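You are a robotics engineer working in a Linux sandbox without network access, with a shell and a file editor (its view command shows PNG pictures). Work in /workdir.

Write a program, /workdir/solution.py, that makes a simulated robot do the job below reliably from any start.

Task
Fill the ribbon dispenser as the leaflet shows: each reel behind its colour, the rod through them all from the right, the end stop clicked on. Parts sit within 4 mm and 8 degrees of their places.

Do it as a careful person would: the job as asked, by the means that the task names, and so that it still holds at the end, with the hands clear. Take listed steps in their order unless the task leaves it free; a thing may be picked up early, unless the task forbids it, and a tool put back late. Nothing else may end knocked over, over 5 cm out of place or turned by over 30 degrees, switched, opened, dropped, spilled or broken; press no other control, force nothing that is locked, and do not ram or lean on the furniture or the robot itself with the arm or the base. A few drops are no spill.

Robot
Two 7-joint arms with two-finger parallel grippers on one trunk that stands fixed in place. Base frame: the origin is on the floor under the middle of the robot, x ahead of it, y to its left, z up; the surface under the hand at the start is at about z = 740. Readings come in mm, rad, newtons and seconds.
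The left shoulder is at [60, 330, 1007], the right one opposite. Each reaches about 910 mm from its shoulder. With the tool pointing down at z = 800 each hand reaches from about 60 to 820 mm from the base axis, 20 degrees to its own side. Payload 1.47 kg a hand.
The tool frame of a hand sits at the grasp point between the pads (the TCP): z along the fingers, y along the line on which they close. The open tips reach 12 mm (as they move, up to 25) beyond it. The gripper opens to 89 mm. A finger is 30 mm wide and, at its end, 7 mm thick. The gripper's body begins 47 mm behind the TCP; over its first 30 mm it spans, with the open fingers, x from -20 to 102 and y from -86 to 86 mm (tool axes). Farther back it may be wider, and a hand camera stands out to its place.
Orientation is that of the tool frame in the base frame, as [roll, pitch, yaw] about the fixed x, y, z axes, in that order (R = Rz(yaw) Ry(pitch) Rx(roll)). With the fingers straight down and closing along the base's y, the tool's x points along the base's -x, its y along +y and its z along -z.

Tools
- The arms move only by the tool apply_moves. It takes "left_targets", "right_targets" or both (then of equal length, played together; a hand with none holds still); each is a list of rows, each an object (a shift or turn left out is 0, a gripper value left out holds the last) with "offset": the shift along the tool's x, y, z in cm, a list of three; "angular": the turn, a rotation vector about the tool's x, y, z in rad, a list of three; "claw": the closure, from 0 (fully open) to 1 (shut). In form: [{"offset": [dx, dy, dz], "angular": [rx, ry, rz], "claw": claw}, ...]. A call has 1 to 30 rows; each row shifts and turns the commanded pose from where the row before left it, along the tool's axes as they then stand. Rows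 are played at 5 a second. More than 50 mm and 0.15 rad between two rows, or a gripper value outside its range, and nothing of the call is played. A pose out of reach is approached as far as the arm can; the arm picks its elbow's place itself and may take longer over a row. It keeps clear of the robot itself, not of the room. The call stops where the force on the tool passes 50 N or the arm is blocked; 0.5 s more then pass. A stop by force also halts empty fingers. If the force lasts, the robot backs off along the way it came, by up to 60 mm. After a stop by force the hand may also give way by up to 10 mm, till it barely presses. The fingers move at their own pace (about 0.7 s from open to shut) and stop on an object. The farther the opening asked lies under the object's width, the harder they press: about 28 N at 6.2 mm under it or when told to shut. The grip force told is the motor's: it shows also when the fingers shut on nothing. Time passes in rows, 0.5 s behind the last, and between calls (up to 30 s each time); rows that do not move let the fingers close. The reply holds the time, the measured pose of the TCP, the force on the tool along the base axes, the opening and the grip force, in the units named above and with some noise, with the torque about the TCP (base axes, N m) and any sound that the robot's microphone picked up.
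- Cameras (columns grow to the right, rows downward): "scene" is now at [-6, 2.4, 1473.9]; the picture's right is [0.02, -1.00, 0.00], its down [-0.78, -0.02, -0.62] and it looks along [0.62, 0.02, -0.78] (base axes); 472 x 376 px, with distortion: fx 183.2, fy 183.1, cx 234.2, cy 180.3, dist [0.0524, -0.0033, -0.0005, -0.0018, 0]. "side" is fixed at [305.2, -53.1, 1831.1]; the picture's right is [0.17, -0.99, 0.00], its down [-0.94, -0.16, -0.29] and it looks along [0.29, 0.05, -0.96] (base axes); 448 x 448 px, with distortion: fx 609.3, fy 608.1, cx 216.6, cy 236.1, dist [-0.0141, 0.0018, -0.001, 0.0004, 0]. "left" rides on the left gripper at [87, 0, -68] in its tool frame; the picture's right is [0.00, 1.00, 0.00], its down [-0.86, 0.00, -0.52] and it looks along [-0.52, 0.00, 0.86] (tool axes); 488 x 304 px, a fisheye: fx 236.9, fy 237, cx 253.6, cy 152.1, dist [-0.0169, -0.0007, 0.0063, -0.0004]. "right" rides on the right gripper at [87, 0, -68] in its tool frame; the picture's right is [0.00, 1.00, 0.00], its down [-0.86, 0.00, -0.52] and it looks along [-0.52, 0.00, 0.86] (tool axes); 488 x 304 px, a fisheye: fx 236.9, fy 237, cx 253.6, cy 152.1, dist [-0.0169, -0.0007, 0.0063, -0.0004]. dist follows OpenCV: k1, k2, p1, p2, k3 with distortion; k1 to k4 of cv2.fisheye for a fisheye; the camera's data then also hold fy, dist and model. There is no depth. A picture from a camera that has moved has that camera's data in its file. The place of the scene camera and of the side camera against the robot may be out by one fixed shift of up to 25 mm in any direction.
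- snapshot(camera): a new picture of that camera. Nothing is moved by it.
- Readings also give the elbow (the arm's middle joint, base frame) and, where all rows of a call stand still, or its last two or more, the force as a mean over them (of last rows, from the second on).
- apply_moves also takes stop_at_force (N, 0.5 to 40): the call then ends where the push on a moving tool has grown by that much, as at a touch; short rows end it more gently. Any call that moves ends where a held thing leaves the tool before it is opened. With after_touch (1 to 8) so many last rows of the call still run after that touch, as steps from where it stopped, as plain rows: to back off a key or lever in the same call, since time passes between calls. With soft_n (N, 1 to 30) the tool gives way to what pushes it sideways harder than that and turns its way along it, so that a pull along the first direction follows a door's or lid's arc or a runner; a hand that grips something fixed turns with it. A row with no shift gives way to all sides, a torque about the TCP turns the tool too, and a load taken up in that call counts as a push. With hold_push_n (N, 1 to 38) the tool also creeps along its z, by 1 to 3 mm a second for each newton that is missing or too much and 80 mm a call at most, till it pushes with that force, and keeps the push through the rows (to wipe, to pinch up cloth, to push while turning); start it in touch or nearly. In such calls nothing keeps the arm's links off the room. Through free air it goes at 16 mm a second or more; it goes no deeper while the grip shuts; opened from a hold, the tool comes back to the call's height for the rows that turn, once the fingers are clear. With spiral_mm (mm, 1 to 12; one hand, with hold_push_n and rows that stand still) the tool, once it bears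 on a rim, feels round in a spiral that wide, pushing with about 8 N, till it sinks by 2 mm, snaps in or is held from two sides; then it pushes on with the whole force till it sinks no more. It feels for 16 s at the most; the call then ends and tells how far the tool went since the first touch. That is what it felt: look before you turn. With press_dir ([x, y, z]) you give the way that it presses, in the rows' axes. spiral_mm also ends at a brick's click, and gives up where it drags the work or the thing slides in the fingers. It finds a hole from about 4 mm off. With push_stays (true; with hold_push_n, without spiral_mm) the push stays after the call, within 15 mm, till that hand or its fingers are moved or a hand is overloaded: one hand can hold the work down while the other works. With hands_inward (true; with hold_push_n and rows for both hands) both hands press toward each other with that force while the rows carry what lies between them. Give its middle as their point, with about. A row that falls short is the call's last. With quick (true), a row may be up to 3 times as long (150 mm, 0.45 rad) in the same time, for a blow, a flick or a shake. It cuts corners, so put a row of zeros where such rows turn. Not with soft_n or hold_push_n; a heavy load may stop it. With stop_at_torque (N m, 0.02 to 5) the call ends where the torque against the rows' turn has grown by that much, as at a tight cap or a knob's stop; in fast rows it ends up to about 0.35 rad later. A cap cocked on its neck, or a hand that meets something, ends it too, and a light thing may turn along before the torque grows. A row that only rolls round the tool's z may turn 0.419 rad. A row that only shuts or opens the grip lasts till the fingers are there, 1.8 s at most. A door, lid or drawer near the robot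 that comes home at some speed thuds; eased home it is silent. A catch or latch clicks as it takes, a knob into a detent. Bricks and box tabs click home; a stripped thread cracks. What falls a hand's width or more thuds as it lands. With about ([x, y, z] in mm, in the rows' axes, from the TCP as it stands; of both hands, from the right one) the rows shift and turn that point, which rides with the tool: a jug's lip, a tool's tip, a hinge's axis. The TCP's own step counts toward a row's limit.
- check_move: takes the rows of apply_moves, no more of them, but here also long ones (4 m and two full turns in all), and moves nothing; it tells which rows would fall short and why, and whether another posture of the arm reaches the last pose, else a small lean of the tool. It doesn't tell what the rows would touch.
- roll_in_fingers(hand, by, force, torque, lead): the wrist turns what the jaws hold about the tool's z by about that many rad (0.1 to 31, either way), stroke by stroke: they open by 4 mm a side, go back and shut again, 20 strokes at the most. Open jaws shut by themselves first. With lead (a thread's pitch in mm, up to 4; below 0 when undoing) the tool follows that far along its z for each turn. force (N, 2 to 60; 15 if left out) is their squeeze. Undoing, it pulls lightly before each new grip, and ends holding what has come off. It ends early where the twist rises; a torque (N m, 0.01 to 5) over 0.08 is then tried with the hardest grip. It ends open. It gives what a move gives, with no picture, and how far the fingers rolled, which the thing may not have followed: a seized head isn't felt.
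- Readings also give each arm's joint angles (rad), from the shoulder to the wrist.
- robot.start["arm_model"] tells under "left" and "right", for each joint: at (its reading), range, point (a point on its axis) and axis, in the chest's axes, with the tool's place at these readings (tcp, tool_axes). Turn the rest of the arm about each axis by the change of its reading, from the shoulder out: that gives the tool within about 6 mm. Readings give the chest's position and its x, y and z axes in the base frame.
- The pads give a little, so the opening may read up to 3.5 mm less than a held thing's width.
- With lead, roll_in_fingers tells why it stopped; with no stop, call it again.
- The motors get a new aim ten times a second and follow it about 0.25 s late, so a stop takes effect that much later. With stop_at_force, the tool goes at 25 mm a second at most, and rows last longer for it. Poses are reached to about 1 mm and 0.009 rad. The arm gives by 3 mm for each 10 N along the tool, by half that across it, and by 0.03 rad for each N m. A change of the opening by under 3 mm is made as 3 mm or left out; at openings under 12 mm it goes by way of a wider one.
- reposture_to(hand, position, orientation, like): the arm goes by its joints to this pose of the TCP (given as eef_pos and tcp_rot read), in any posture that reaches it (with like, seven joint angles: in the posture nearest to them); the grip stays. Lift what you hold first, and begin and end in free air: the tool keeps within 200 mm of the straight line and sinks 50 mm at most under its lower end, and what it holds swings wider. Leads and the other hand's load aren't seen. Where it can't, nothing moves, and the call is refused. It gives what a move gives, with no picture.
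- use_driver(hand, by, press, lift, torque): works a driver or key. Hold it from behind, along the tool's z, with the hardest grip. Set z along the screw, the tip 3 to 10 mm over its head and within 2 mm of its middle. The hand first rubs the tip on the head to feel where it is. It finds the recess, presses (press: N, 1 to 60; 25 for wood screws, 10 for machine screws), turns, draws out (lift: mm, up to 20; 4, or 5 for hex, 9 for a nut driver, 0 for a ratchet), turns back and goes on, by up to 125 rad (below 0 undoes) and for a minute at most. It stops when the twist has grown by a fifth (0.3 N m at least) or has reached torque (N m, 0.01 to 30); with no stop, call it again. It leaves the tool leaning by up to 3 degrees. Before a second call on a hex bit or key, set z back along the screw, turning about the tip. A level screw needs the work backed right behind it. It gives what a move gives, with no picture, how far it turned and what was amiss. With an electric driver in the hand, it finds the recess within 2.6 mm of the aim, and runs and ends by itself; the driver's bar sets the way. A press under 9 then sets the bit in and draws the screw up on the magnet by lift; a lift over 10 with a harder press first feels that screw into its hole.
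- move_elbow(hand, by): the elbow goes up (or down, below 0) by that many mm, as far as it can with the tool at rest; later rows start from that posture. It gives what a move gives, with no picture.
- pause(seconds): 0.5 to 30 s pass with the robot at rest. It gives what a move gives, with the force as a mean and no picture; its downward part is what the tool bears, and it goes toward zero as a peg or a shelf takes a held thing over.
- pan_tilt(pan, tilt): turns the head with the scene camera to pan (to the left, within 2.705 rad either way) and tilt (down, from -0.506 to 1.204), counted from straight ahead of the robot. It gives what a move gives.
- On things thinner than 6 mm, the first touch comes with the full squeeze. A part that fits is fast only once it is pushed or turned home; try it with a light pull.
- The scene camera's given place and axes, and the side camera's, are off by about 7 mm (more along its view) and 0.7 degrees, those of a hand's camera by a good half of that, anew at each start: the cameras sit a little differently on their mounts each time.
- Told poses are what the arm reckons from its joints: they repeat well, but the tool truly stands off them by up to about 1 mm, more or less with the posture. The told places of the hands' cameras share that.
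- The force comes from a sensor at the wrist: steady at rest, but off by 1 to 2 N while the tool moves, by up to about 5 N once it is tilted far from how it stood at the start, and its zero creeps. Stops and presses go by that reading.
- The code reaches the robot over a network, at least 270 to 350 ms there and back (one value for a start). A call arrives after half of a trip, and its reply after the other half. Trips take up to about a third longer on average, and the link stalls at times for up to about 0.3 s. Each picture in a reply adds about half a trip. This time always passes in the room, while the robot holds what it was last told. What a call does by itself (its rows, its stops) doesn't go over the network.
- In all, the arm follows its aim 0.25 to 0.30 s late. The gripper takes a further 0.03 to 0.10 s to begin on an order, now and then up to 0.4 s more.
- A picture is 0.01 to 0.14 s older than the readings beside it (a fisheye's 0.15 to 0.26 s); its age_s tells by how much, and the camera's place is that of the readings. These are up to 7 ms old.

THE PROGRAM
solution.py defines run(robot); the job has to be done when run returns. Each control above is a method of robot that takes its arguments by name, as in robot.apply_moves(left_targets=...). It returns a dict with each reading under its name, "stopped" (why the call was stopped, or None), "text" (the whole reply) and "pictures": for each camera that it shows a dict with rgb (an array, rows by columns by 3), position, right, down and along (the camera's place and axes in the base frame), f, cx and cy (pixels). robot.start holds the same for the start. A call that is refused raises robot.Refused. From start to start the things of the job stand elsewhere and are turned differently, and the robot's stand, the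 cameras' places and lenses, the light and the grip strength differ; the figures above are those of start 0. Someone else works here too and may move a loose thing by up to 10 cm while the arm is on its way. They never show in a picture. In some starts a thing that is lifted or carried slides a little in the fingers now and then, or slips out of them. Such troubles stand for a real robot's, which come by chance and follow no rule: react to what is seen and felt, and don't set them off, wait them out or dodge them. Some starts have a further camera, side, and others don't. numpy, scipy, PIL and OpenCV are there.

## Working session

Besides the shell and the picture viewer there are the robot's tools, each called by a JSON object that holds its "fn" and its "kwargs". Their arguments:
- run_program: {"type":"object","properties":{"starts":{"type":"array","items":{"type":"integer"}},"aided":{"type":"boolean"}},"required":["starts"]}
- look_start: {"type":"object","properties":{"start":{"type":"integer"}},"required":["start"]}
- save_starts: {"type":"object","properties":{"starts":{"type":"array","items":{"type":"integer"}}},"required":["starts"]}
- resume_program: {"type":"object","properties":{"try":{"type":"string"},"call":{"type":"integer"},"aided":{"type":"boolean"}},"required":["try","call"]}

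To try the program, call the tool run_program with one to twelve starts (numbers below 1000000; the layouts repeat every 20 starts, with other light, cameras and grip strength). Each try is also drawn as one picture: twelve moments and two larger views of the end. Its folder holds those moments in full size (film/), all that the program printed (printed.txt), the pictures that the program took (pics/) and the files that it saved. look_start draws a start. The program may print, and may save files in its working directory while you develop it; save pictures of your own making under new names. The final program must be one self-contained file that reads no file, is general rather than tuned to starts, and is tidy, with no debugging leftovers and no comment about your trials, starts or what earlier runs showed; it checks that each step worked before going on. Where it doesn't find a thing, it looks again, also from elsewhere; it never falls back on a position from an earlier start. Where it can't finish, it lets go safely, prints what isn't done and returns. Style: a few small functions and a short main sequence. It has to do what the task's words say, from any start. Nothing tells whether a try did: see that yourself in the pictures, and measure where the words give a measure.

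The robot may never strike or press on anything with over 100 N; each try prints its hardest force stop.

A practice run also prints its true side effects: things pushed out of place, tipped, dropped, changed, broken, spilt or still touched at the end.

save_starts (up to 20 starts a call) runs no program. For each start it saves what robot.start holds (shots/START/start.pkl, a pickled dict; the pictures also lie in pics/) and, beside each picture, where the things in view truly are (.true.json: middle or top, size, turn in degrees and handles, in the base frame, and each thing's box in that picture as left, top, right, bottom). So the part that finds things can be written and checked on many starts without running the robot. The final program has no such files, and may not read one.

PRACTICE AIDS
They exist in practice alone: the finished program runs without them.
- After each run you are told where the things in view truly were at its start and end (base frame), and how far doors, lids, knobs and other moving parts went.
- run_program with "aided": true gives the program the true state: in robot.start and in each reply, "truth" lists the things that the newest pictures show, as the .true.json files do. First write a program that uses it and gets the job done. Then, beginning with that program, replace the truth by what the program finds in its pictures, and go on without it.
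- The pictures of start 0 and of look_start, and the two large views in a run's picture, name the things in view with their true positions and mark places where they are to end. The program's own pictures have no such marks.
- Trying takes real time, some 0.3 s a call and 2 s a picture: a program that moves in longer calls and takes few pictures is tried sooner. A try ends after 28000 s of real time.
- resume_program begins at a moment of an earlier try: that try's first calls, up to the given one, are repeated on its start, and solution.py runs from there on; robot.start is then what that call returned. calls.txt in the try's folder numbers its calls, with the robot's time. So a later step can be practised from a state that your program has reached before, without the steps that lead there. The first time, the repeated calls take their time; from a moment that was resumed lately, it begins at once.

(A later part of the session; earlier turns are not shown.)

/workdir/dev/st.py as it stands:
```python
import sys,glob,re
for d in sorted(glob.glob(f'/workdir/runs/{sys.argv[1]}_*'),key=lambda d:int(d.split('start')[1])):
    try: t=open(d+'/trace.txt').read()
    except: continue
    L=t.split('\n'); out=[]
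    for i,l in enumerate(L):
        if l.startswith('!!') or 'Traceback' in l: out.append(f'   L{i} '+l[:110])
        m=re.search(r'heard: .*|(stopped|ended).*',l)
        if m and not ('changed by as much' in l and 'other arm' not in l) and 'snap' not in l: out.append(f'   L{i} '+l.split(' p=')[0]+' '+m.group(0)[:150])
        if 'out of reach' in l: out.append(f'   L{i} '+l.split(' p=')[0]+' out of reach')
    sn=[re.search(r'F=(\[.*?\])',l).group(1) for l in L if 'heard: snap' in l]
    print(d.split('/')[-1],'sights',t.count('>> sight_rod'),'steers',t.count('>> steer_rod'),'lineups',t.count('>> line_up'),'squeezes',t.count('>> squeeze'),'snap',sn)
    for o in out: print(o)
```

{"fn": "run_program", "kwargs": {"starts": [12,13,47,40,41,42,43,46,48,49,50,33], "aided": true}}

```text
start 12: the program ran to its end; ended at 734 s after 384 calls; force stops 0; side effects: none; picture: runs/014_start12/film.png
truly, at the start (base frame, mm): ribbon dispenser middle [569.0, 55.0, 780.0], turned 9.0 degrees; pink satin reel middle [685.0, 390.0, 775.0], turned 79.0 degrees; yellow satin reel middle [674.0, 336.0, 775.0], turned 79.0 degrees; red satin reel middle [664.0, 282.0, 775.0], turned 79.0 degrees; purple satin reel middle [723.0, -100.0, 775.0], turned 61.0 degrees; green satin reel middle [697.0, -148.0, 775.0], turned 61.0 degrees; blue satin reel middle [671.0, -197.0, 775.0], turned 62.0 degrees; dispenser rod middle [467.0, -225.0, 768.0], turned -29.0 degrees; end stop middle [566.0, 287.0, 759.0], turned 153.0 degrees; notions box middle [380.0, -622.0, 800.0], turned 180.0 degrees; cap rest middle [567.0, 286.0, 746.0], turned -116.0 degrees; tissue paper pack middle [645.0, -560.0, 752.0], turned -93.0 degrees; reel holder middle [674.0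, 336.0, 746.0], turned -101.0 degrees
truly, at the end (base frame, mm): ribbon dispenser middle [597.0, 4.0, 780.0], turned -88.0 degrees; pink satin reel middle [603.0, 45.0, 798.0], turned 2.0 degrees; yellow satin reel middle [604.0, 19.0, 798.0], turned 2.0 degrees; red satin reel middle [602.0, 71.0, 798.0], turned 2.0 degrees; purple satin reel middle [607.0, -59.0, 798.0], turned -178.0 degrees; green satin reel middle [605.0, -7.0, 798.0], turned 2.0 degrees; blue satin reel middle [606.0, -33.0, 798.0], turned 2.0 degrees; dispenser rod middle [604.0, -1.0, 799.0], turned 2.0 degrees; end stop middle [600.0, 104.0, 799.0], turned -178.0 degrees; cap rest middle [567.0, 286.0, 746.0], turned -116.0 degrees; rod rest middle [470.0, -220.0, 755.0], turned -119.0 degrees; reel holder middle [679.0, 335.0, 746.0], turned -101.0 degrees; tissue paper pack middle [645.0, -560.0, 752.0], turned -93.0 degrees; notions box middle [380.0, -622.0, 800.0], turned 180.0 degrees; reel holder middle [698.0, -149.0, 746.0], turned -119.0 degrees; paper bag pack middle [645.0, 660.0, 755.0], turned -88.0 degrees
Trouble: the left camera does not see the strip steadily.
The dispenser is filled.

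start 13: the program ran to its end; ended at 546 s after 295 calls; force stops 0; side effects: none; picture: runs/014_start13/film.png
truly, at the start (base frame, mm): ribbon dispenser middle [609.0, 43.0, 780.0], turned -33.0 degrees; pink satin reel middle [644.0, 340.0, 775.0], turned 73.0 degrees; yellow satin reel middle [628.0, 287.0, 775.0], turned 73.0 degrees; red satin reel middle [612.0, 235.0, 775.0], turned 74.0 degrees; purple satin reel middle [645.0, -239.0, 775.0], turned 87.0 degrees; green satin reel middle [642.0, -294.0, 775.0], turned 87.0 degrees; blue satin reel middle [640.0, -349.0, 775.0], turned 87.0 degrees; dispenser rod middle [534.0, -223.0, 768.0], turned 3.0 degrees; end stop middle [435.0, 79.0, 759.0], turned -141.0 degrees; cap rest middle [435.0, 79.0, 746.0], turned -51.0 degrees; rod rest middle [533.0, -217.0, 755.0], turned -87.0 degrees; reel holder middle [628.0, 287.0, 746.0], turned -107.0 degrees; reel holder middle [642.0, -294.0, 746.0], turned -93.0 degrees
truly, at the end (base frame, mm): ribbon dispenser middle [603.0, -13.0, 780.0], turned -110.0 degrees; pink satin reel middle [623.0, 21.0, 798.0], turned -20.0 degrees; yellow satin reel middle [614.0, -5.0, 798.0], turned -20.0 degrees; red satin reel middle [632.0, 45.0, 798.0], turned -20.0 degrees; purple satin reel middle [588.0, -77.0, 798.0], turned 160.0 degrees; green satin reel middle [606.0, -28.0, 798.0], turned -20.0 degrees; blue satin reel middle [597.0, -53.0, 798.0], turned -20.0 degrees; dispenser rod middle [608.0, -21.0, 799.0], turned -20.0 degrees; end stop middle [643.0, 78.0, 799.0], turned 160.0 degrees; rod rest middle [534.0, -217.0, 755.0], turned -87.0 degrees; reel holder middle [627.0, 287.0, 746.0], turned -107.0 degrees; reel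 holder middle [644.0, -294.0, 746.0], turned -93.0 degrees; cap rest middle [435.0, 79.0, 746.0], turned -51.0 degrees; paper bag pack middle [645.0, 610.0, 755.0], turned -88.0 degrees; tissue paper pack middle [645.0, -610.0, 752.0], turned -93.0 degrees; notions box middle [380.0, 672.0, 800.0], turned 0.0 degrees
The dispenser is filled.

start 47: the program ran to its end; ended at 526 s after 277 calls; force stops 0; side effects: none; picture: runs/014_start47/film.png
truly, at the start (base frame, mm): ribbon dispenser middle [633.0, -4.0, 780.0], turned -103.0 degrees; pink satin reel middle [696.0, 341.0, 775.0], turned 108.0 degrees; yellow satin reel middle [713.0, 289.0, 775.0], turned 109.0 degrees; red satin reel middle [731.0, 237.0, 775.0], turned 109.0 degrees; purple satin reel middle [708.0, -182.0, 775.0], turned 102.0 degrees; green satin reel middle [719.0, -236.0, 775.0], turned 102.0 degrees; blue satin reel middle [731.0, -290.0, 775.0], turned 102.0 degrees; dispenser rod middle [589.0, -310.0, 768.0], turned 7.0 degrees; end stop middle [513.0, 138.0, 759.0], turned 161.0 degrees; notions box middle [430.0, -672.0, 800.0], turned 180.0 degrees; notions box middle [430.0, 672.0, 800.0], turned 0.0 degrees
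truly, at the end (base frame, mm): ribbon dispenser middle [521.0, -3.0, 780.0], turned -90.0 degrees; pink satin reel middle [528.0, 37.0, 798.0], turned 0.0 degrees; yellow satin reel middle [528.0, 11.0, 798.0], turned -180.0 degrees; red satin reel middle [528.0, 63.0, 798.0], turned -180.0 degrees; purple satin reel middle [528.0, -68.0, 798.0], turned -180.0 degrees; green satin reel middle [528.0, -15.0, 798.0], turned -180.0 degrees; blue satin reel middle [528.0, -42.0, 798.0], turned -180.0 degrees; dispenser rod middle [528.0, -9.0, 799.0], turned 0.0 degrees; end stop middle [527.0, 96.0, 799.0], turned -180.0 degrees; rod rest middle [588.0, -304.0, 755.0], turned -83.0 degrees; cap rest middle [514.0, 138.0, 746.0], turned -108.0 degrees; reel holder middle [715.0, 290.0, 746.0], turned -72.0 degrees; reel holder middle [720.0, -236.0, 746.0], turned -78.0 degrees; notions box middle [430.0, 672.0, 800.0], turned 0.0 degrees; notions box middle [430.0, -672.0, 800.0], turned 180.0 degrees; paper bag pack middle [695.0, 610.0, 755.0], turned -88.0 degrees
The dispenser is filled.

start 40: the program ran to its end; ended at 512 s after 269 calls; force stops 0; side effects: none; picture: runs/014_start40/film.png
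truly, at the start (base frame, mm): ribbon dispenser middle [623.0, 28.0, 780.0], turned -15.0 degrees; pink satin reel middle [655.0, 303.0, 775.0], turned 58.0 degrees; yellow satin reel middle [626.0, 256.0, 775.0], turned 58.0 degrees; red satin reel middle [597.0, 209.0, 775.0], turned 58.0 degrees; purple satin reel middle [651.0, -145.0, 775.0], turned 86.0 degrees; green satin reel middle [647.0, -200.0, 775.0], turned 86.0 degrees; blue satin reel middle [643.0, -255.0, 775.0], turned 86.0 degrees; dispenser rod middle [418.0, -178.0, 768.0], turned -14.0 degrees; end stop middle [464.0, 134.0, 759.0], turned -178.0 degrees; cap rest middle [465.0, 134.0, 746.0], turned -87.0 degrees; notions box middle [330.0, -622.0, 800.0], turned 180.0 degrees; reel holder middle [626.0, 256.0, 746.0], turned -122.0 degrees; tissue paper pack middle [595.0, -560.0, 752.0], turned -93.0 degrees; rod rest middle [419.0, -172.0, 755.0], turned -104.0 degrees
truly, at the end (base frame, mm): ribbon dispenser middle [557.0, 11.0, 780.0], turned -90.0 degrees; pink satin reel middle [564.0, 52.0, 798.0], turned 0.0 degrees; yellow satin reel middle [564.0, 26.0, 798.0], turned 0.0 degrees; red satin reel middle [564.0, 78.0, 798.0], turned -180.0 degrees; purple satin reel middle [565.0, -52.0, 798.0], turned -180.0 degrees; green satin reel middle [565.0, 0.0, 798.0], turned -180.0 degrees; blue satin reel middle [565.0, -26.0, 798.0], turned -180.0 degrees; dispenser rod middle [564.0, 6.0, 799.0], turned 0.0 degrees; end stop middle [564.0, 111.0, 799.0], turned -180.0 degrees; reel holder middle [629.0, 254.0, 746.0], turned -122.0 degrees; rod rest middle [419.0, -172.0, 755.0], turned -104.0 degrees; reel holder middle [647.0, -200.0, 746.0], turned -94.0 degrees; cap rest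 middle [465.0, 134.0, 746.0], turned -87.0 degrees; tissue paper pack middle [595.0, -560.0, 752.0], turned -93.0 degrees; notions box middle [330.0, -622.0, 800.0], turned 180.0 degrees; paper bag pack middle [595.0, 660.0, 755.0], turned -88.0 degrees
The dispenser is filled.

start 41: the program ran to its end; ended at 524 s after 271 calls; force stops 0; side effects: none; picture: runs/014_start41/film.png
truly, at the start (base frame, mm): ribbon dispenser middle [629.0, -1.0, 780.0], turned -33.0 degrees; pink satin reel middle [672.0, 296.0, 775.0], turned 54.0 degrees; yellow satin reel middle [640.0, 251.0, 775.0], turned 54.0 degrees; red satin reel middle [609.0, 207.0, 775.0], turned 55.0 degrees; purple satin reel middle [597.0, -179.0, 775.0], turned 126.0 degrees; green satin reel middle [629.0, -223.0, 775.0], turned 126.0 degrees; blue satin reel middle [661.0, -268.0, 775.0], turned 126.0 degrees; dispenser rod middle [477.0, -291.0, 768.0], turned -10.0 degrees; end stop middle [425.0, 84.0, 759.0], turned 179.0 degrees; rod rest middle [477.0, -285.0, 755.0], turned -100.0 degrees; cap rest middle [426.0, 84.0, 746.0], turned -90.0 degrees; reel holder middle [629.0, -223.0, 746.0], turned -54.0 degrees
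truly, at the end (base frame, mm): ribbon dispenser middle [581.0, 5.0, 780.0], turned -90.0 degrees; pink satin reel middle [589.0, 46.0, 798.0], turned -180.0 degrees; yellow satin reel middle [589.0, 19.0, 798.0], turned 0.0 degrees; red satin reel middle [589.0, 72.0, 798.0], turned -180.0 degrees; purple satin reel middle [589.0, -58.0, 798.0], turned -180.0 degrees; green satin reel middle [589.0, -7.0, 798.0], turned -180.0 degrees; blue satin reel middle [589.0, -33.0, 798.0], turned 0.0 degrees; dispenser rod middle [588.0, 0.0, 799.0], turned 0.0 degrees; end stop middle [588.0, 105.0, 799.0], turned -180.0 degrees; rod rest middle [478.0, -285.0, 755.0], turned -100.0 degrees; reel holder middle [642.0, 251.0, 746.0], turned -126.0 degrees; reel holder middle [630.0, -223.0, 746.0], turned -54.0 degrees; cap rest middle [427.0, 84.0, 746.0], turned -91.0 degrees; paper bag pack middle [645.0, 610.0, 755.0], turned -88.0 degrees; tissue paper pack middle [645.0, -610.0, 752.0], turned -93.0 degrees; notions box middle [380.0, -672.0, 800.0], turned 180.0 degrees
The dispenser is filled.

start 42: the program ran to its end; ended at 606 s after 310 calls; force stops 0; side effects: none; picture: runs/014_start42/film.png
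truly, at the start (base frame, mm): ribbon dispenser middle [641.0, -78.0, 780.0], turned 175.0 degrees; pink satin reel middle [635.0, 295.0, 775.0], turned 119.0 degrees; yellow satin reel middle [662.0, 247.0, 775.0], turned 119.0 degrees; red satin reel middle [689.0, 199.0, 775.0], turned 119.0 degrees; purple satin reel middle [566.0, -228.0, 775.0], turned 60.0 degrees; green satin reel middle [539.0, -276.0, 775.0], turned 60.0 degrees; blue satin reel middle [512.0, -323.0, 775.0], turned 60.0 degrees; dispenser rod middle [409.0, -218.0, 768.0], turned 4.0 degrees; end stop middle [501.0, 106.0, 759.0], turned -146.0 degrees; rod rest middle [408.0, -213.0, 755.0], turned -86.0 degrees; cap rest middle [502.0, 106.0, 746.0], turned -55.0 degrees; reel holder middle [539.0, -276.0, 746.0], turned -120.0 degrees
truly, at the end (base frame, mm): ribbon dispenser middle [521.0, -43.0, 780.0], turned -90.0 degrees; pink satin reel middle [528.0, -2.0, 798.0], turned 180.0 degrees; yellow satin reel middle [528.0, -28.0, 798.0], turned 0.0 degrees; red satin reel middle [528.0, 24.0, 798.0], turned 0.0 degrees; purple satin reel middle [528.0, -107.0, 798.0], turned 0.0 degrees; green satin reel middle [528.0, -54.0, 798.0], turned 0.0 degrees; blue satin reel middle [528.0, -83.0, 798.0], turned 0.0 degrees; dispenser rod middle [528.0, -48.0, 799.0], turned 0.0 degrees; end stop middle [528.0, 57.0, 799.0], turned 180.0 degrees; reel holder middle [541.0, -277.0, 746.0], turned -120.0 degrees; rod rest middle [408.0, -213.0, 755.0], turned -86.0 degrees; reel holder middle [663.0, 247.0, 746.0], turned -61.0 degrees; cap rest middle [502.0, 106.0, 746.0], turned -55.0 degrees; paper bag pack middle [645.0, 560.0, 755.0], turned -88.0 degrees; notions box middle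 [380.0, 622.0, 800.0], turned 0.0 degrees; tissue paper pack middle [645.0, -660.0, 752.0], turned -93.0 degrees
Trouble: the dispenser did not arrive.
The dispenser is filled.

start 43: the program ran to its end; ended at 517 s after 276 calls; force stops 0; side effects: none; picture: runs/014_start43/film.png
truly, at the start (base frame, mm): ribbon dispenser middle [500.0, 55.0, 780.0], turned -169.0 degrees; pink satin reel middle [602.0, 320.0, 775.0], turned 110.0 degrees; yellow satin reel middle [621.0, 268.0, 775.0], turned 110.0 degrees; red satin reel middle [640.0, 217.0, 775.0], turned 111.0 degrees; purple satin reel middle [630.0, -125.0, 775.0], turned 98.0 degrees; green satin reel middle [638.0, -179.0, 775.0], turned 98.0 degrees; blue satin reel middle [647.0, -233.0, 775.0], turned 99.0 degrees; dispenser rod middle [441.0, -150.0, 768.0], turned 14.0 degrees; end stop middle [475.0, 195.0, 759.0], turned -149.0 degrees; rod rest middle [439.0, -145.0, 755.0], turned -76.0 degrees; cap rest middle [476.0, 195.0, 746.0], turned -58.0 degrees; reel holder middle [638.0, -179.0, 746.0], turned -82.0 degrees; reel holder middle [621.0, 268.0, 746.0], turned -70.0 degrees
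truly, at the end (base frame, mm): ribbon dispenser middle [532.0, 45.0, 780.0], turned -90.0 degrees; pink satin reel middle [540.0, 83.0, 798.0], turned 0.0 degrees; yellow satin reel middle [540.0, 57.0, 798.0], turned 180.0 degrees; red satin reel middle [540.0, 109.0, 798.0], turned 0.0 degrees; purple satin reel middle [540.0, -19.0, 798.0], turned 0.0 degrees; green satin reel middle [540.0, 32.0, 798.0], turned 0.0 degrees; blue satin reel middle [540.0, 7.0, 798.0], turned 0.0 degrees; dispenser rod middle [539.0, 39.0, 799.0], turned 0.0 degrees; end stop middle [540.0, 144.0, 799.0], turned 0.0 degrees; reel holder middle [620.0, 268.0, 746.0], turned -69.0 degrees; cap rest middle [474.0, 194.0, 746.0], turned -58.0 degrees; rod rest middle [439.0, -145.0, 755.0], turned -76.0 degrees; reel holder middle [638.0, -179.0, 746.0], turned -82.0 degrees; paper bag pack middle [645.0, 610.0, 755.0], turned -88.0 degrees; tissue paper pack middle [645.0, -610.0, 752.0], turned -93.0 degrees; notions box middle [380.0, -672.0, 800.0], turned -180.0 degrees
The dispenser is filled.

start 46: the program ran to its end; ended at 536 s after 284 calls; force stops 0; side effects: none; picture: runs/014_start46/film.png
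truly, at the start (base frame, mm): ribbon dispenser middle [484.0, -43.0, 780.0], turned 66.0 degrees; pink satin reel middle [566.0, 235.0, 775.0], turned 87.0 degrees; yellow satin reel middle [563.0, 181.0, 775.0], turned 87.0 degrees; red satin reel middle [561.0, 126.0, 775.0], turned 87.0 degrees; purple satin reel middle [531.0, -316.0, 775.0], turned 90.0 degrees; green satin reel middle [531.0, -371.0, 775.0], turned 90.0 degrees; blue satin reel middle [530.0, -426.0, 775.0], turned 90.0 degrees; dispenser rod middle [425.0, -339.0, 768.0], turned 6.0 degrees; end stop middle [461.0, 156.0, 759.0], turned -146.0 degrees; cap rest middle [462.0, 156.0, 746.0], turned -55.0 degrees; reel holder middle [563.0, 181.0, 746.0], turned -93.0 degrees; rod rest middle [423.0, -333.0, 755.0], turned -84.0 degrees; reel holder middle [531.0, -371.0, 746.0], turned -90.0 degrees; leaflet middle [800.0, -105.0, 873.0], turned -99.0 degrees
truly, at the end (base frame, mm): ribbon dispenser middle [485.0, -31.0, 780.0], turned -89.0 degrees; pink satin reel middle [493.0, 9.0, 798.0], turned -179.0 degrees; yellow satin reel middle [493.0, -17.0, 798.0], turned -179.0 degrees; red satin reel middle [492.0, 35.0, 798.0], turned -179.0 degrees; purple satin reel middle [493.0, -95.0, 798.0], turned 1.0 degrees; green satin reel middle [493.0, -43.0, 798.0], turned 1.0 degrees; blue satin reel middle [493.0, -69.0, 798.0], turned -179.0 degrees; dispenser rod middle [492.0, -37.0, 799.0], turned 1.0 degrees; end stop middle [491.0, 68.0, 799.0], turned -180.0 degrees; reel holder middle [533.0, -371.0, 746.0], turned -90.0 degrees; rod rest middle [424.0, -333.0, 755.0], turned -84.0 degrees; reel holder middle [565.0, 180.0, 746.0], turned -93.0 degrees; cap rest middle [461.0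, 156.0, 746.0], turned -55.0 degrees; paper bag pack middle [595.0, 560.0, 755.0], turned -88.0 degrees; notions box middle [330.0, 622.0, 800.0], turned 0.0 degrees; tissue paper pack middle [595.0, -660.0, 752.0], turned -93.0 degrees
The dispenser is filled.

start 48: the program ran to its end; ended at 753 s after 391 calls; force stops 0; side effects: none; picture: runs/014_start48/film.png
truly, at the start (base frame, mm): ribbon dispenser middle [522.0, 72.0, 780.0], turned -112.0 degrees; pink satin reel middle [549.0, 335.0, 775.0], turned 102.0 degrees; yellow satin reel middle [561.0, 281.0, 775.0], turned 102.0 degrees; red satin reel middle [572.0, 228.0, 775.0], turned 102.0 degrees; purple satin reel middle [674.0, -203.0, 775.0], turned 54.0 degrees; green satin reel middle [642.0, -247.0, 775.0], turned 54.0 degrees; blue satin reel middle [610.0, -292.0, 775.0], turned 54.0 degrees; dispenser rod middle [473.0, -162.0, 768.0], turned 20.0 degrees; end stop middle [357.0, 133.0, 759.0], turned -178.0 degrees; notions box middle [330.0, -622.0, 800.0], turned 180.0 degrees; cap rest middle [357.0, 133.0, 746.0], turned -87.0 degrees; tissue paper pack middle [595.0, -560.0, 752.0], turned -93.0 degrees; reel holder middle [561.0, 281.0, 746.0], turned -78.0 degrees; leaflet middle [738.0, 185.0, 873.0], turned -88.0 degrees; rod rest middle [470.0, -157.0, 755.0], turned -70.0 degrees
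truly, at the end (base frame, mm): ribbon dispenser middle [508.0, 63.0, 780.0], turned -90.0 degrees; pink satin reel middle [516.0, 103.0, 798.0], turned 0.0 degrees; yellow satin reel middle [516.0, 77.0, 798.0], turned 0.0 degrees; red satin reel middle [516.0, 129.0, 798.0], turned 0.0 degrees; purple satin reel middle [516.0, -3.0, 798.0], turned 180.0 degrees; green satin reel middle [516.0, 51.0, 798.0], turned 0.0 degrees; blue satin reel middle [516.0, 24.0, 798.0], turned 180.0 degrees; dispenser rod middle [516.0, 57.0, 799.0], turned 0.0 degrees; end stop middle [516.0, 162.0, 799.0], turned 179.0 degrees; reel holder middle [560.0, 281.0, 746.0], turned -78.0 degrees; reel holder middle [642.0, -247.0, 746.0], turned -126.0 degrees; rod rest middle [470.0, -157.0, 755.0], turned -70.0 degrees; leaflet middle [738.0, 185.0, 873.0], turned -88.0 degrees; tissue paper pack middle [595.0, -560.0, 752.0], turned -93.0 degrees; cap rest middle [356.0, 133.0, 746.0], turned -87.0 degrees; notions box middle [330.0, -622.0, 800.0], turned 180.0 degrees
Trouble: the dispenser did not arrive.
Trouble: the dispenser has been moved.
The dispenser is filled.

start 49: the program ran to its end; ended at 509 s after 265 calls; force stops 0; side effects: none; picture: runs/014_start49/film.png
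truly, at the start (base frame, mm): ribbon dispenser middle [525.0, 52.0, 780.0], turned -179.0 degrees; pink satin reel middle [607.0, 302.0, 775.0], turned 116.0 degrees; yellow satin reel middle [631.0, 252.0, 775.0], turned 116.0 degrees; red satin reel middle [655.0, 203.0, 775.0], turned 116.0 degrees; purple satin reel middle [698.0, -236.0, 775.0], turned 123.0 degrees; green satin reel middle [728.0, -282.0, 775.0], turned 123.0 degrees; blue satin reel middle [758.0, -328.0, 775.0], turned 123.0 degrees; dispenser rod middle [522.0, -225.0, 768.0], turned 27.0 degrees; end stop middle [407.0, 183.0, 759.0], turned 161.0 degrees; notions box middle [380.0, 672.0, 800.0], turned 0.0 degrees; notions box middle [380.0, -672.0, 800.0], turned 180.0 degrees; paper bag pack middle [645.0, 610.0, 755.0], turned -88.0 degrees
truly, at the end (base frame, mm): ribbon dispenser middle [509.0, 29.0, 780.0], turned -90.0 degrees; pink satin reel middle [517.0, 69.0, 798.0], turned 180.0 degrees; yellow satin reel middle [517.0, 43.0, 798.0], turned 0.0 degrees; red satin reel middle [517.0, 95.0, 798.0], turned 0.0 degrees; purple satin reel middle [517.0, -37.0, 798.0], turned 180.0 degrees; green satin reel middle [517.0, 17.0, 798.0], turned 180.0 degrees; blue satin reel middle [517.0, -11.0, 798.0], turned 180.0 degrees; dispenser rod middle [517.0, 23.0, 799.0], turned -1.0 degrees; end stop middle [518.0, 128.0, 799.0], turned 179.0 degrees; rod rest middle [518.0, -220.0, 755.0], turned -63.0 degrees; reel holder middle [629.0, 251.0, 746.0], turned -65.0 degrees; cap rest middle [406.0, 183.0, 746.0], turned -108.0 degrees; reel holder middle [726.0, -283.0, 746.0], turned -57.0 degrees; paper bag pack middle [645.0, 610.0, 755.0], turned -88.0 degrees; tissue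 paper pack middle [645.0, -610.0, 752.0], turned -93.0 degrees; notions box middle [380.0, -672.0, 800.0], turned 180.0 degrees
The dispenser is filled.

start 50: the program ran to its end; ended at 552 s after 293 calls; force stops 0; side effects: none; picture: runs/014_start50/film.png
truly, at the start (base frame, mm): ribbon dispenser middle [660.0, -18.0, 780.0], turned -144.0 degrees; pink satin reel middle [689.0, 296.0, 775.0], turned 112.0 degrees; yellow satin reel middle [710.0, 245.0, 775.0], turned 112.0 degrees; red satin reel middle [731.0, 194.0, 775.0], turned 113.0 degrees; purple satin reel middle [581.0, -194.0, 775.0], turned 91.0 degrees; green satin reel middle [582.0, -249.0, 775.0], turned 91.0 degrees; blue satin reel middle [582.0, -304.0, 775.0], turned 91.0 degrees; dispenser rod middle [466.0, -264.0, 768.0], turned -11.0 degrees; end stop middle [465.0, 177.0, 759.0], turned -163.0 degrees; notions box middle [380.0, 672.0, 800.0], turned 0.0 degrees; paper bag pack middle [645.0, 610.0, 755.0], turned -88.0 degrees; rod rest middle [467.0, -258.0, 755.0], turned -101.0 degrees; reel holder middle [582.0, -249.0, 746.0], turned -89.0 degrees
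truly, at the end (base frame, mm): ribbon dispenser middle [521.0, 13.0, 780.0], turned -89.0 degrees; pink satin reel middle [528.0, 54.0, 798.0], turned 1.0 degrees; yellow satin reel middle [528.0, 28.0, 798.0], turned -179.0 degrees; red satin reel middle [527.0, 80.0, 798.0], turned 1.0 degrees; purple satin reel middle [529.0, -50.0, 798.0], turned 1.0 degrees; green satin reel middle [528.0, 2.0, 798.0], turned 1.0 degrees; blue satin reel middle [529.0, -24.0, 798.0], turned 1.0 degrees; dispenser rod middle [528.0, 8.0, 799.0], turned 1.0 degrees; end stop middle [526.0, 113.0, 799.0], turned -179.0 degrees; rod rest middle [466.0, -258.0, 755.0], turned -101.0 degrees; reel holder middle [582.0, -249.0, 746.0], turned -90.0 degrees; cap rest middle [465.0, 177.0, 746.0], turned -72.0 degrees; reel holder middle [711.0, 245.0, 746.0], turned -67.0 degrees; paper bag pack middle [645.0, 610.0, 755.0], turned -88.0 degrees; tissue paper pack middle [645.0, -610.0, 752.0], turned -93.0 degrees; notions box middle [380.0, 672.0, 800.0], turned 0.0 degrees
Trouble: the dispenser is out of reach.
The dispenser is filled.

start 33: the program ran to its end; ended at 573 s after 304 calls; force stops 0; side effects: none; picture: runs/014_start33/film.png
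truly, at the start (base frame, mm): ribbon dispenser middle [609.0, 43.0, 780.0], turned -33.0 degrees; pink satin reel middle [644.0, 340.0, 775.0], turned 73.0 degrees; yellow satin reel middle [628.0, 287.0, 775.0], turned 73.0 degrees; red satin reel middle [612.0, 235.0, 775.0], turned 74.0 degrees; purple satin reel middle [645.0, -239.0, 775.0], turned 87.0 degrees; green satin reel middle [642.0, -294.0, 775.0], turned 87.0 degrees; blue satin reel middle [640.0, -349.0, 775.0], turned 87.0 degrees; dispenser rod middle [534.0, -223.0, 768.0], turned 3.0 degrees; end stop middle [435.0, 79.0, 759.0], turned -141.0 degrees; rod rest middle [533.0, -217.0, 755.0], turned -87.0 degrees; cap rest middle [435.0, 79.0, 746.0], turned -51.0 degrees; reel holder middle [642.0, -294.0, 746.0], turned -93.0 degrees; reel holder middle [628.0, 287.0, 746.0], turned -107.0 degrees
truly, at the end (base frame, mm): ribbon dispenser middle [545.0, 15.0, 780.0], turned -89.0 degrees; pink satin reel middle [552.0, 55.0, 798.0], turned -179.0 degrees; yellow satin reel middle [552.0, 29.0, 798.0], turned -179.0 degrees; red satin reel middle [552.0, 81.0, 798.0], turned -179.0 degrees; purple satin reel middle [553.0, -49.0, 798.0], turned 1.0 degrees; green satin reel middle [553.0, 3.0, 798.0], turned -179.0 degrees; blue satin reel middle [553.0, -23.0, 798.0], turned -179.0 degrees; dispenser rod middle [552.0, 9.0, 799.0], turned 1.0 degrees; end stop middle [551.0, 114.0, 799.0], turned -180.0 degrees; rod rest middle [534.0, -217.0, 755.0], turned -87.0 degrees; reel holder middle [630.0, 287.0, 746.0], turned -107.0 degrees; reel holder middle [643.0, -294.0, 746.0], turned -93.0 degrees; cap rest middle [435.0, 79.0, 746.0], turned -51.0 degrees; paper bag pack middle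 [645.0, 610.0, 755.0], turned -88.0 degrees; tissue paper pack middle [645.0, -610.0, 752.0], turned -93.0 degrees; notions box middle [380.0, 672.0, 800.0], turned 0.0 degrees
The dispenser is filled.
```

```bash
cd /workdir; python3 dev/st.py 014; grep -h "    calibrate" runs/014_*/trace.txt | awk '{print $9}' | xargs
```

```text
014_start12 sights 4 steers 14 lineups 7 squeezes 1 snap ['[-6.6, 23.8, 5.0]']
   L81 !! FAILED in calibrate the left camera does not see the strip steadily
014_start13 sights 1 steers 3 lineups 7 squeezes 1 snap ['[8.1, 24.2, 0.5]']
014_start33 sights 3 steers 4 lineups 7 squeezes 1 snap ['[-4.8, 27.0, 7.2]']
014_start40 sights 1 steers 2 lineups 7 squeezes 1 snap ['[-3.7, 22.4, 5.9]']
014_start41 sights 1 steers 2 lineups 7 squeezes 1 snap ['[-8.8, 30.0, 9.3]']
014_start42 sights 2 steers 3 lineups 7 squeezes 1 snap ['[-9.0, 33.6, 10.5]']
   L50 #27 t=57.3 apply r[30] stopped in row 10 (right hand): the held thing left the tool; the commanded pose is now the measured one
   L57 !! FAILED in park the dispenser did not arrive
014_start43 sights 1 steers 3 lineups 7 squeezes 1 snap ['[-5.1, 31.2, 6.3]']
014_start46 sights 1 steers 2 lineups 7 squeezes 1 snap ['[-8.0, 35.8, 11.3]']
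014_start47 sights 1 steers 2 lineups 7 squeezes 1 snap ['[-9.4, 44.2, 13.7]']
014_start48 sights 3 steers 10 lineups 7 squeezes 1 snap ['[-0.7, 26.0, 4.2]']
   L49 #27 t=56.5 apply l[13] stopped in row 6 (left hand): the held thing left the tool; the commanded pose is now the measured one
   L56 !! FAILED in park the dispenser did not arrive
   L102 !! FAILED in park the dispenser has been moved
014_start49 sights 1 steers 2 lineups 7 squeezes 1 snap ['[-2.7, 18.1, 3.6]']
014_start50 sights 1 steers 2 lineups 7 squeezes 1 snap ['[-4.5, 29.8, 7.4]']
   L44 #21 t=42.8 apply r[6] out of reach
   L45 !! FAILED in reach_for the dispenser is out of reach
   L45 !! FAILED in reach_for the dispenser is out of reach out of reach
inf 0.61 0.51 0.43 0.42 0.47 0.52 0.52 0.37 0.43 0.37 0.27 0.33 0.34 0.44 0.49 0.48 0.47 0.61 0.44 0.42 0.46 0.39 0.37 0.41
```

```bash
cd /workdir; sed -n '/>> plan_carry/,/FAILED/p' runs/014_start42/trace.txt | cut -c1-200 | head -40; echo; sed -n '/>> plan_carry/,/>> calibrate/p' runs/014_start48/trace.txt | grep -v "snap\b.*survey" | cut -c1-170 | head -130
```

```text
>> plan_carry right
>> reach_for right dispenser
#17 t=41.1 apply r[16] p=[642.8, -79.1, 892.0] F=[0.0, -0.1, -0.1] w=88.8 g=0.1  
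#18 snap right -> pic 6 reach_for right dispenser
    fit dispenser (638.7 -78.5 736.7 | 0.00 0.00 175.14) 0.96/92
#19 t=43.5 apply r[4] p=[636.6, -85.9, 817.7] F=[0.1, -0.2, -0.5] w=88.8 g=0.0  
#20 t=45.0 apply r[3] p=[638.6, -86.0, 819.1] F=[0.1, -0.5, -0.1] w=88.8 g=0.0  
#21 snap right -> pic 7 reach_for right dispenser
    fit dispenser (639.5 -78.1 737.5 | 0.00 0.00 175.13) 0.90/86
#22 t=47.1 apply r[3] p=[639.7, -86.0, 819.3] F=[-0.1, -0.3, -0.1] w=88.8 g=0.0  
#23 t=48.6 apply r[3] p=[638.8, -85.8, 818.1] F=[-0.2, -0.2, -0.1] w=88.8 g=0.1  
#24 t=51.4 apply r[7] p=[638.3, -86.0, 782.5] F=[0.1, -0.2, -0.3] w=88.8 g=0.0 {'stop_at_force': 5} 
#25 snap right -> pic 8 reach_for right dispenser
    fit dispenser (639.5 -77.8 737.3 | 0.00 0.00 175.17) 0.73/66
#26 t=54.0 apply r[1] p=[638.0, -85.0, 782.8] F=[0.1, 2.1, 0.6] w=52.0 g=22.7  
   ~ ribbon dispenser [577.0, -59.0, 780.0] 175.0
#27 t=57.3 apply r[30] p=[541.1, -53.6, 812.6] F=[0.1, -0.2, -0.2] w=0.0 g=18.5  stopped in row 10 (right hand): the held thing left the tool; the commanded pose is now the measured one
#28 t=59.2 apply r[1] p=[541.2, -54.0, 812.0] F=[-0.3, 0.1, -0.1] w=88.8 g=0.0  
#29 t=61.6 apply r[7] p=[541.1, -54.4, 922.2] F=[0.0, -0.3, -0.3] w=88.8 g=0.0  
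#30 snap right -> pic 9 reach_for right dispenser
    fit dispenser (663.2 -57.8 740.0 | 0.00 0.00 174.91) 0.00/0
    best_fix dispenser (574.5 -59.6 736.1 | 0.00 0.00 175.30)
#31 t=66.6 apply r[16] p=[500.8, -341.3, 989.7] F=[0.0, -0.1, -0.5] w=88.8 g=0.1  
!! FAILED in park the dispenser did not arrive
>> plan_carry right
>> reach_for right dispenser
#46 t=95.3 apply r[16] p=[574.8, -65.7, 891.8] F=[-0.1, -0.6, -0.1] w=88.8 g=0.0  
#47 snap right -> pic 16 reach_for right dispenser
    fit dispenser (574.5 -59.4 737.1 | 0.00 0.00 175.23) 0.95/91
#48 t=97.6 apply r[4] p=[574.1, -67.8, 817.9] F=[-0.2, -0.7, -0.2] w=88.8 g=0.0  
#49 snap right -> pic 17 reach_for right dispenser
    fit dispenser (575.0 -59.0 736.9 | 0.00 0.00 175.25) 0.90/86
#50 t=99.7 apply r[3] p=[574.1, -67.7, 818.0] F=[0.1, -0.4, -0.1] w=88.8 g=0.1  
#51 t=101.2 apply r[3] p=[575.3, -66.7, 817.9] F=[-0.2, -0.4, -0.2] w=88.8 g=0.1  
#52 t=102.7 apply r[3] p=[574.0, -66.6, 819.1] F=[-0.1, -0.4, 0.1] w=88.8 g=0.2  
#53 t=105.5 apply r[7] p=[573.7, -67.0, 782.9] F=[-0.2, 0.0, 0.1] w=88.8 g=0.0 {'stop_at_force': 5} 
#54 snap right -> pic 18 reach_for right dispenser
    fit dispenser (575.0 -58.6 737.3 | 0.00 0.00 175.24) 0.74/66
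#55 t=108.1 apply r[1] p=[573.6, -66.2, 783.4] F=[-0.2, 1.8, 0.3] w=52.0 g=22.5  
   ~ ribbon dispenser [519.0, -42.0, 802.0] -98.0

>> plan_carry left
>> reach_for left dispenser
#17 t=41.9 apply l[30] p=[525.7, 68.5, 891.4] F=[-0.1, -0.1, 0.0] w=88.8 g=0.0  
#18 t=43.0 apply l[1] p=[525.7, 68.7, 891.5] F=[-0.1, 0.0, 0.0] w=88.8 g=0.1  
#19 snap left -> pic 6 reach_for left dispenser
    fit dispenser (522.1 73.9 730.0 | 0.00 0.00 -112.26) 0.94/90
#20 t=45.3 apply l[4] p=[528.6, 70.1, 817.1] F=[0.2, -0.1, 0.0] w=88.8 g=0.1  
#21 t=46.8 apply l[3] p=[529.6, 71.3, 818.5] F=[0.2, -0.1, -0.3] w=88.8 g=0.0  
#22 snap left -> pic 7 reach_for left dispenser
    fit dispenser (522.3 73.8 730.7 | 0.00 0.00 -112.26) 0.92/88
#23 t=48.9 apply l[3] p=[529.6, 71.3, 818.4] F=[0.1, -0.2, -0.4] w=88.8 g=0.0  
#24 t=51.7 apply l[7] p=[529.7, 71.4, 783.1] F=[0.3, -0.1, -0.1] w=88.8 g=0.0 {'stop_at_force': 5} 
#25 snap left -> pic 8 reach_for left dispenser
    fit dispenser (522.8 74.2 730.8 | 0.00 0.00 -112.14) 0.73/70
#26 t=54.4 apply l[1] p=[529.6, 71.6, 783.1] F=[-3.5, 2.0, 1.5] w=52.0 g=27.6  
#27 t=56.5 apply l[13] p=[530.3, 50.0, 811.3] F=[-0.5, 0.4, 1.6] w=0.0 g=21.5  stopped in row 6 (left hand): the held thing left the tool; the commanded pose is now the m
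#28 t=58.2 apply l[1] p=[529.8, 49.8, 810.6] F=[0.2, -0.5, -0.1] w=88.8 g=0.1  
#29 t=60.5 apply l[7] p=[529.7, 50.0, 921.1] F=[0.3, -0.4, -0.6] w=88.8 g=0.1  
#30 snap left -> pic 9 reach_for left dispenser
    fit dispenser (524.9 71.0 730.3 | 0.00 0.00 -112.38) 0.92/88
#31 t=68.0 apply l[30] p=[499.0, 340.3, 989.1] F=[0.0, -0.5, -0.3] w=88.8 g=0.0  
#32 t=69.1 apply l[1] p=[499.0, 340.1, 989.0] F=[0.0, -0.4, -0.1] w=88.8 g=0.1  
!! FAILED in park the dispenser did not arrive
>> park
>> find dispenser
>> survey
#33 t=70.6 apply l[3] p=[499.0, 340.1, 989.0] F=[0.0, -0.4, -0.2] w=88.8 g=0.0  
#35 t=73.5 apply l[7] p=[498.8, 179.7, 989.8] F=[0.3, -0.4, -0.6] w=88.8 g=0.0  
#37 t=76.3 apply l[7] p=[498.3, 19.9, 989.5] F=[0.1, 0.1, -0.6] w=88.8 g=0.2  
#39 t=80.0 apply l[11] p=[499.0, 340.0, 989.2] F=[0.1, -0.3, -0.4] w=88.8 g=0.1  
#40 t=81.5 apply r[3] p=[499.6, -338.5, 990.2] F=[0.3, -0.1, -0.2] w=88.8 g=0.1  
#42 t=84.4 apply r[7] p=[500.0, -178.2, 989.4] F=[0.3, -0.1, -0.2] w=88.8 g=0.0  
#44 t=87.2 apply r[7] p=[499.8, -18.7, 988.2] F=[0.2, -0.2, -0.3] w=88.8 g=0.1  
#46 t=90.9 apply r[11] p=[499.4, -338.2, 990.8] F=[0.1, 0.0, -0.3] w=88.8 g=0.1  
    best_fix dispenser (520.2 70.4 729.5 | 0.00 0.00 -112.24)
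    best_fix dispenser (520.2 70.4 729.5 | 0.00 0.00 -112.24)
>> find end stop
    best_fix end stop (357.5 137.1 759.0 | 0.00 0.00 93.29)
>> parking_places
>> plan_carry left
>> reach_for left dispenser
#47 t=100.5 apply l[30] p=[526.9, 67.4, 892.7] F=[0.1, 0.0, -0.1] w=88.8 g=0.1  
#48 t=101.5 apply l[1] p=[526.8, 67.2, 892.7] F=[0.1, -0.1, -0.2] w=88.8 g=0.0  
#49 snap left -> pic 16 reach_for left dispenser
    fit dispenser (525.3 71.3 730.4 | 0.00 0.00 -112.35) 0.96/92
   ~ ribbon dispenser [465.0, 90.0, 780.0] -110.0
#50 t=103.8 apply l[4] p=[532.1, 67.4, 818.3] F=[0.3, -0.2, -0.4] w=88.8 g=0.1  
#51 t=105.3 apply l[3] p=[533.2, 68.7, 818.6] F=[0.3, -0.1, -0.3] w=88.8 g=0.0  
#52 snap left -> pic 17 reach_for left dispenser
    fit dispenser (520.8 84.0 740.1 | 0.00 0.00 -112.72) 0.01/1
    best_fix dispenser (463.8 93.1 730.2 | 0.00 0.00 -111.02)
#53 t=108.1 apply l[6] p=[472.0, 91.1, 892.9] F=[0.3, -0.4, -0.2] w=88.8 g=0.1  
#54 snap left -> pic 18 reach_for left dispenser
    fit dispenser (464.4 92.0 729.9 | 0.00 0.00 -111.00) 0.96/92
#55 t=110.4 apply l[4] p=[472.2, 89.6, 818.6] F=[0.3, -0.2, 0.1] w=88.8 g=0.1  
#56 t=111.9 apply l[3] p=[472.2, 89.7, 818.8] F=[0.5, 0.0, 0.1] w=88.8 g=0.1  
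#57 snap left -> pic 19 reach_for left dispenser
    fit dispenser (464.8 92.1 730.8 | 0.00 0.00 -110.98) 0.92/88
#58 t=114.0 apply l[3] p=[472.2, 89.7, 818.7] F=[0.5, 0.0, 0.1] w=88.8 g=0.1  
#59 t=116.7 apply l[7] p=[472.6, 89.6, 782.6] F=[0.5, -0.3, 0.2] w=88.8 g=0.1 {'stop_at_force': 5} 
#60 snap left -> pic 20 reach_for left dispenser
    fit dispenser (464.9 92.2 730.7 | 0.00 0.00 -110.95) 0.71/68
!! FAILED in park the dispenser has been moved
#61 t=124.2 apply l[30] p=[497.8, 323.3, 983.9] F=[0.2, -0.2, -0.1] w=88.8 g=0.0  
#62 t=125.9 apply l[4] p=[499.5, 340.2, 990.8] F=[0.4, -0.4, -0.5] w=88.8 g=0.0  
>> park
>> find dispenser
>> survey
#63 t=127.4 apply l[3] p=[499.5, 340.2, 990.7] F=[0.2, -0.5, -0.4] w=88.8 g=0.0  
#65 t=130.3 apply l[7] p=[499.7, 180.2, 990.2] F=[0.1, 0.0, -0.4] w=88.8 g=0.1  
#67 t=133.1 apply l[7] p=[500.3, 20.1, 989.9] F=[0.0, -0.3, -0.2] w=88.8 g=0.0  
#69 t=136.8 apply l[11] p=[499.5, 340.3, 990.7] F=[0.4, -0.3, -0.7] w=88.8 g=0.0  
#70 t=138.3 apply r[3] p=[499.4, -338.1, 990.8] F=[0.3, 0.0, -0.4] w=88.8 g=0.1  
#72 t=141.2 apply r[7] p=[500.2, -178.2, 989.4] F=[0.1, -0.1, -0.5] w=88.8 g=0.0  
#74 t=144.0 apply r[7] p=[500.2, -18.8, 988.5] F=[0.2, -0.1, -0.5] w=88.8 g=0.1  
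#76 t=147.7 apply r[11] p=[499.5, -338.2, 990.8] F=[0.4, 0.0, -0.3] w=88.8 g=0.0  
    best_fix dispenser (460.8 91.8 729.6 | 0.00 0.00 -110.90)
    best_fix dispenser (460.8 91.8 729.6 | 0.00 0.00 -110.90)
>> find end stop
    best_fix end stop (357.7 137.1 759.0 | 0.00 0.00 93.93)
>> parking_places
>> plan_carry left
>> reach_for left dispenser
#77 t=157.4 apply l[30] p=[468.6, 88.7, 893.1] F=[0.2, -0.1, -0.2] w=88.8 g=0.1  
#78 t=158.6 apply l[1] p=[468.7, 88.9, 893.3] F=[0.3, -0.3, -0.2] w=88.8 g=0.1  
#79 snap left -> pic 27 reach_for left dispenser
    fit dispenser (464.4 92.0 730.2 | 0.00 0.00 -110.93) 0.96/92
#80 t=160.8 apply l[4] p=[471.7, 88.7, 819.0] F=[0.3, -0.4, -0.3] w=88.8 g=0.2  
#81 snap left -> pic 28 reach_for left dispenser
    fit dispenser (464.7 92.0 730.8 | 0.00 0.00 -111.01) 0.92/88
#82 t=162.9 apply l[3] p=[473.0, 88.9, 818.8] F=[0.5, -0.3, -0.4] w=88.8 g=0.1  
#83 t=164.4 apply l[3] p=[472.1, 88.8, 818.7] F=[0.5, -0.1, -0.5] w=88.8 g=0.0  
#84 t=167.2 apply l[7] p=[471.7, 89.6, 782.8] F=[0.2, -0.2, -0.3] w=88.8 g=0.1 {'stop_at_force': 5} 
#85 snap left -> pic 29 reach_for left dispenser
    fit dispenser (464.8 92.2 730.7 | 0.00 0.00 -111.02) 0.73/70
#86 t=170.0 apply l[1] p=[472.7, 89.7, 783.0] F=[0.8, -0.9, 2.8] w=52.0 g=28.3  
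   ~ ribbon dispenser [508.0, 62.0, 801.0] -90.0
#87 t=173.9 apply l[15] p=[515.5, 64.1, 804.3] F=[0.2, -0.2, -11.2] w=52.0 g=27.7  
   ~ ribbon dispenser [508.0, 63.0, 780.0] -90.0
#88 t=175.8 apply l[5] p=[515.9, 64.7, 783.2] F=[0.4, 0.3, -10.2] w=52.0 g=28.2  
#89 t=177.3 apply l[1] p=[516.1, 63.8, 783.0] F=[0.1, 0.1, 0.1] w=88.8 g=0.0  
#90 t=179.6 apply l[7] p=[514.9, 64.0, 892.6] F=[0.0, -0.4, -0.5] w=88.8 g=0.1  
#91 snap left -> pic 30 reach_for left dispenser
    fit dispenser (507.7 64.7 730.0 | 0.00 0.00 -90.83) 0.98/94
#92 t=186.7 apply l[28] p=[500.4, 339.8, 990.7] F=[0.3, -0.3, -0.7] w=88.8 g=0.0  
>> calibrate left
```

```bash
cd /workdir; sed -n '56,82p' runs/014_start12/trace.txt | cut -c1-170; echo; sed -n '/>> plan_carry/,/FAILED/p' runs/014_start50/trace.txt | cut -c1-260 | head -36
```

```text
#30 t=63.5 apply l[1] p=[516.0, 15.5, 788.9] F=[0.2, 0.4, 0.2] w=88.7 g=0.1  
#31 t=65.8 apply l[7] p=[515.8, 15.6, 893.1] F=[0.1, 0.1, 0.0] w=88.7 g=0.0  
#32 snap left -> pic 9 reach_for left dispenser
    fit dispenser (510.7 15.4 737.8 | 0.00 0.00 -90.05) 0.95/91
#33 t=73.1 apply l[29] p=[499.4, 340.0, 991.6] F=[0.2, -0.2, -0.1] w=88.7 g=0.1  
>> calibrate left
>> inspect left
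#34 t=76.6 apply l[13] p=[511.3, 45.5, 930.7] F=[0.0, 0.0, 0.1] w=88.7 g=0.1  
#35 snap left -> pic 10 inspect left
    fit dispenser (505.4 27.9 739.6 | 0.00 0.00 -89.97) 0.95/91
    fit dispenser (505.5 28.1 740.0 | 0.00 0.00 -89.98) 0.95/91
   ~ ribbon dispenser [591.0, 6.0, 780.0] -88.0
#36 t=78.8 apply l[4] p=[469.3, 57.8, 864.7] F=[0.0, 0.0, 0.3] w=88.7 g=0.1  
   ~ ribbon dispenser [597.0, 5.0, 780.0] -88.0
#37 snap left -> pic 11 inspect left
#38 t=81.5 apply l[6] p=[469.8, -61.8, 894.3] F=[-0.2, 0.1, 0.1] w=88.7 g=0.1  
#39 snap left -> pic 12 inspect left
#40 t=84.4 apply l[7] p=[470.3, 27.8, 924.6] F=[-0.2, 0.1, 0.0] w=88.7 g=0.0  
#41 snap left -> pic 13 inspect left
#42 t=89.9 apply l[11] p=[412.0, 28.0, 860.1] F=[0.1, 0.4, -0.1] w=88.7 g=0.1  
#43 snap left -> pic 14 inspect left
#44 t=95.0 apply l[18] p=[470.3, 28.3, 884.7] F=[-0.2, 0.0, 0.1] w=88.7 g=0.0  
#45 snap left -> pic 15 inspect left
#46 t=99.1 apply l[13] p=[470.0, 27.9, 875.2] F=[-0.2, -0.2, 0.1] w=88.7 g=0.1  
#47 snap left -> pic 16 inspect left
    calibrate (505.5 28.1 740.0 | 0.00 0.00 -89.98) inf (0.0 0.0 0.0 | 0.00 0.00 0.00)
!! FAILED in calibrate the left camera does not see the strip steadily

>> plan_carry right
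>> reach_for right dispenser
#17 t=38.1 apply r[21] p=[660.1, -26.9, 892.9] F=[-0.2, 0.1, -0.1] w=88.7 g=0.2  
#18 snap right -> pic 6 reach_for right dispenser
    fit dispenser (657.7 -12.3 736.5 | 0.00 0.00 -143.50) 0.96/92
   ~ ribbon dispenser [686.0, 51.0, 780.0] -143.0
#19 t=40.3 apply r[4] p=[662.0, -18.6, 818.3] F=[0.0, 0.0, 0.0] w=88.7 g=0.1  
#20 snap right -> pic 7 reach_for right dispenser
    fit dispenser (653.5 -3.7 739.9 | 0.00 0.00 -143.08) 0.02/2
    best_fix dispenser (683.1 57.2 737.2 | 0.00 0.00 -142.90)
#21 t=42.8 apply r[6] p=[676.8, 23.4, 892.6] F=[0.1, -0.3, -0.2] w=88.7 g=0.1  right hand out of reach, approached as far as the arm can: row 4 (row 4: the arm is stretched; short by 30.0 mm and 0.0 rad)
!! FAILED in reach_for the dispenser is out of reach
>> plan_carry left
>> reach_for left dispenser
#37 t=81.0 apply l[30] p=[667.0, 77.6, 906.4] F=[0.1, 0.6, 0.1] w=88.7 g=0.0  
#38 t=83.1 apply l[6] p=[688.2, 43.1, 894.2] F=[-0.3, 0.4, 0.0] w=88.7 g=0.1  
#39 snap left -> pic 14 reach_for left dispenser
    fit dispenser (690.3 48.4 745.4 | 0.00 0.00 -143.41) 0.95/91
#40 t=85.3 apply l[4] p=[696.8, 42.0, 820.4] F=[-0.3, 0.4, 0.1] w=88.7 g=0.1  
#41 t=86.8 apply l[3] p=[695.9, 42.2, 818.7] F=[-0.2, 0.1, -0.2] w=88.7 g=0.1  
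#42 t=88.2 apply l[3] p=[694.4, 41.5, 818.6] F=[-0.7, 0.3, 0.0] w=88.7 g=0.0  
#43 snap left -> pic 15 reach_for left dispenser
    fit dispenser (689.7 48.5 746.0 | 0.00 0.00 -143.45) 0.88/84
#44 t=90.2 apply l[3] p=[694.4, 41.7, 818.6] F=[-0.3, 0.1, 0.0] w=88.7 g=0.0  
#45 t=92.9 apply l[7] p=[694.4, 42.2, 782.5] F=[-0.4, 0.6, 0.5] w=88.7 g=0.1 {'stop_at_force': 5} 
#46 snap left -> pic 16 reach_for left dispenser
    fit dispenser (689.5 48.9 746.0 | 0.00 0.00 -143.40) 0.57/52
    best_fix dispenser None
#47 t=95.7 apply l[1] p=[693.7, 45.2, 782.6] F=[-4.7, 5.2, 4.1] w=52.1 g=28.0  
   ~ ribbon dispenser [520.0, 13.0, 802.0] -90.0
#48 t=102.6 apply l[30] p=[527.8, 15.2, 804.5] F=[-0.5, 0.4, -11.2] w=52.1 g=27.7  
#49 t=103.8 apply l[2] p=[527.8, 15.3, 804.3] F=[-0.4, 0.5, -11.2] w=52.1 g=27.8  
   ~ ribbon dispenser [520.0, 13.0, 780.0] -90.0
#50 t=105.6 apply l[5] p=[527.9, 15.3, 783.0] F=[-0.1, 0.4, -9.7] w=52.1 g=27.7  
#51 t=107.0 apply l[1] p=[527.9, 15.2, 783.2] F=[-0.2, -0.2, 0.1] w=88.7 g=0.1  
#52 t=109.3 apply l[7] p=[528.0, 15.7, 893.2] F=[-0.3, 0.0, -0.2] w=88.7 g=0.1  
```

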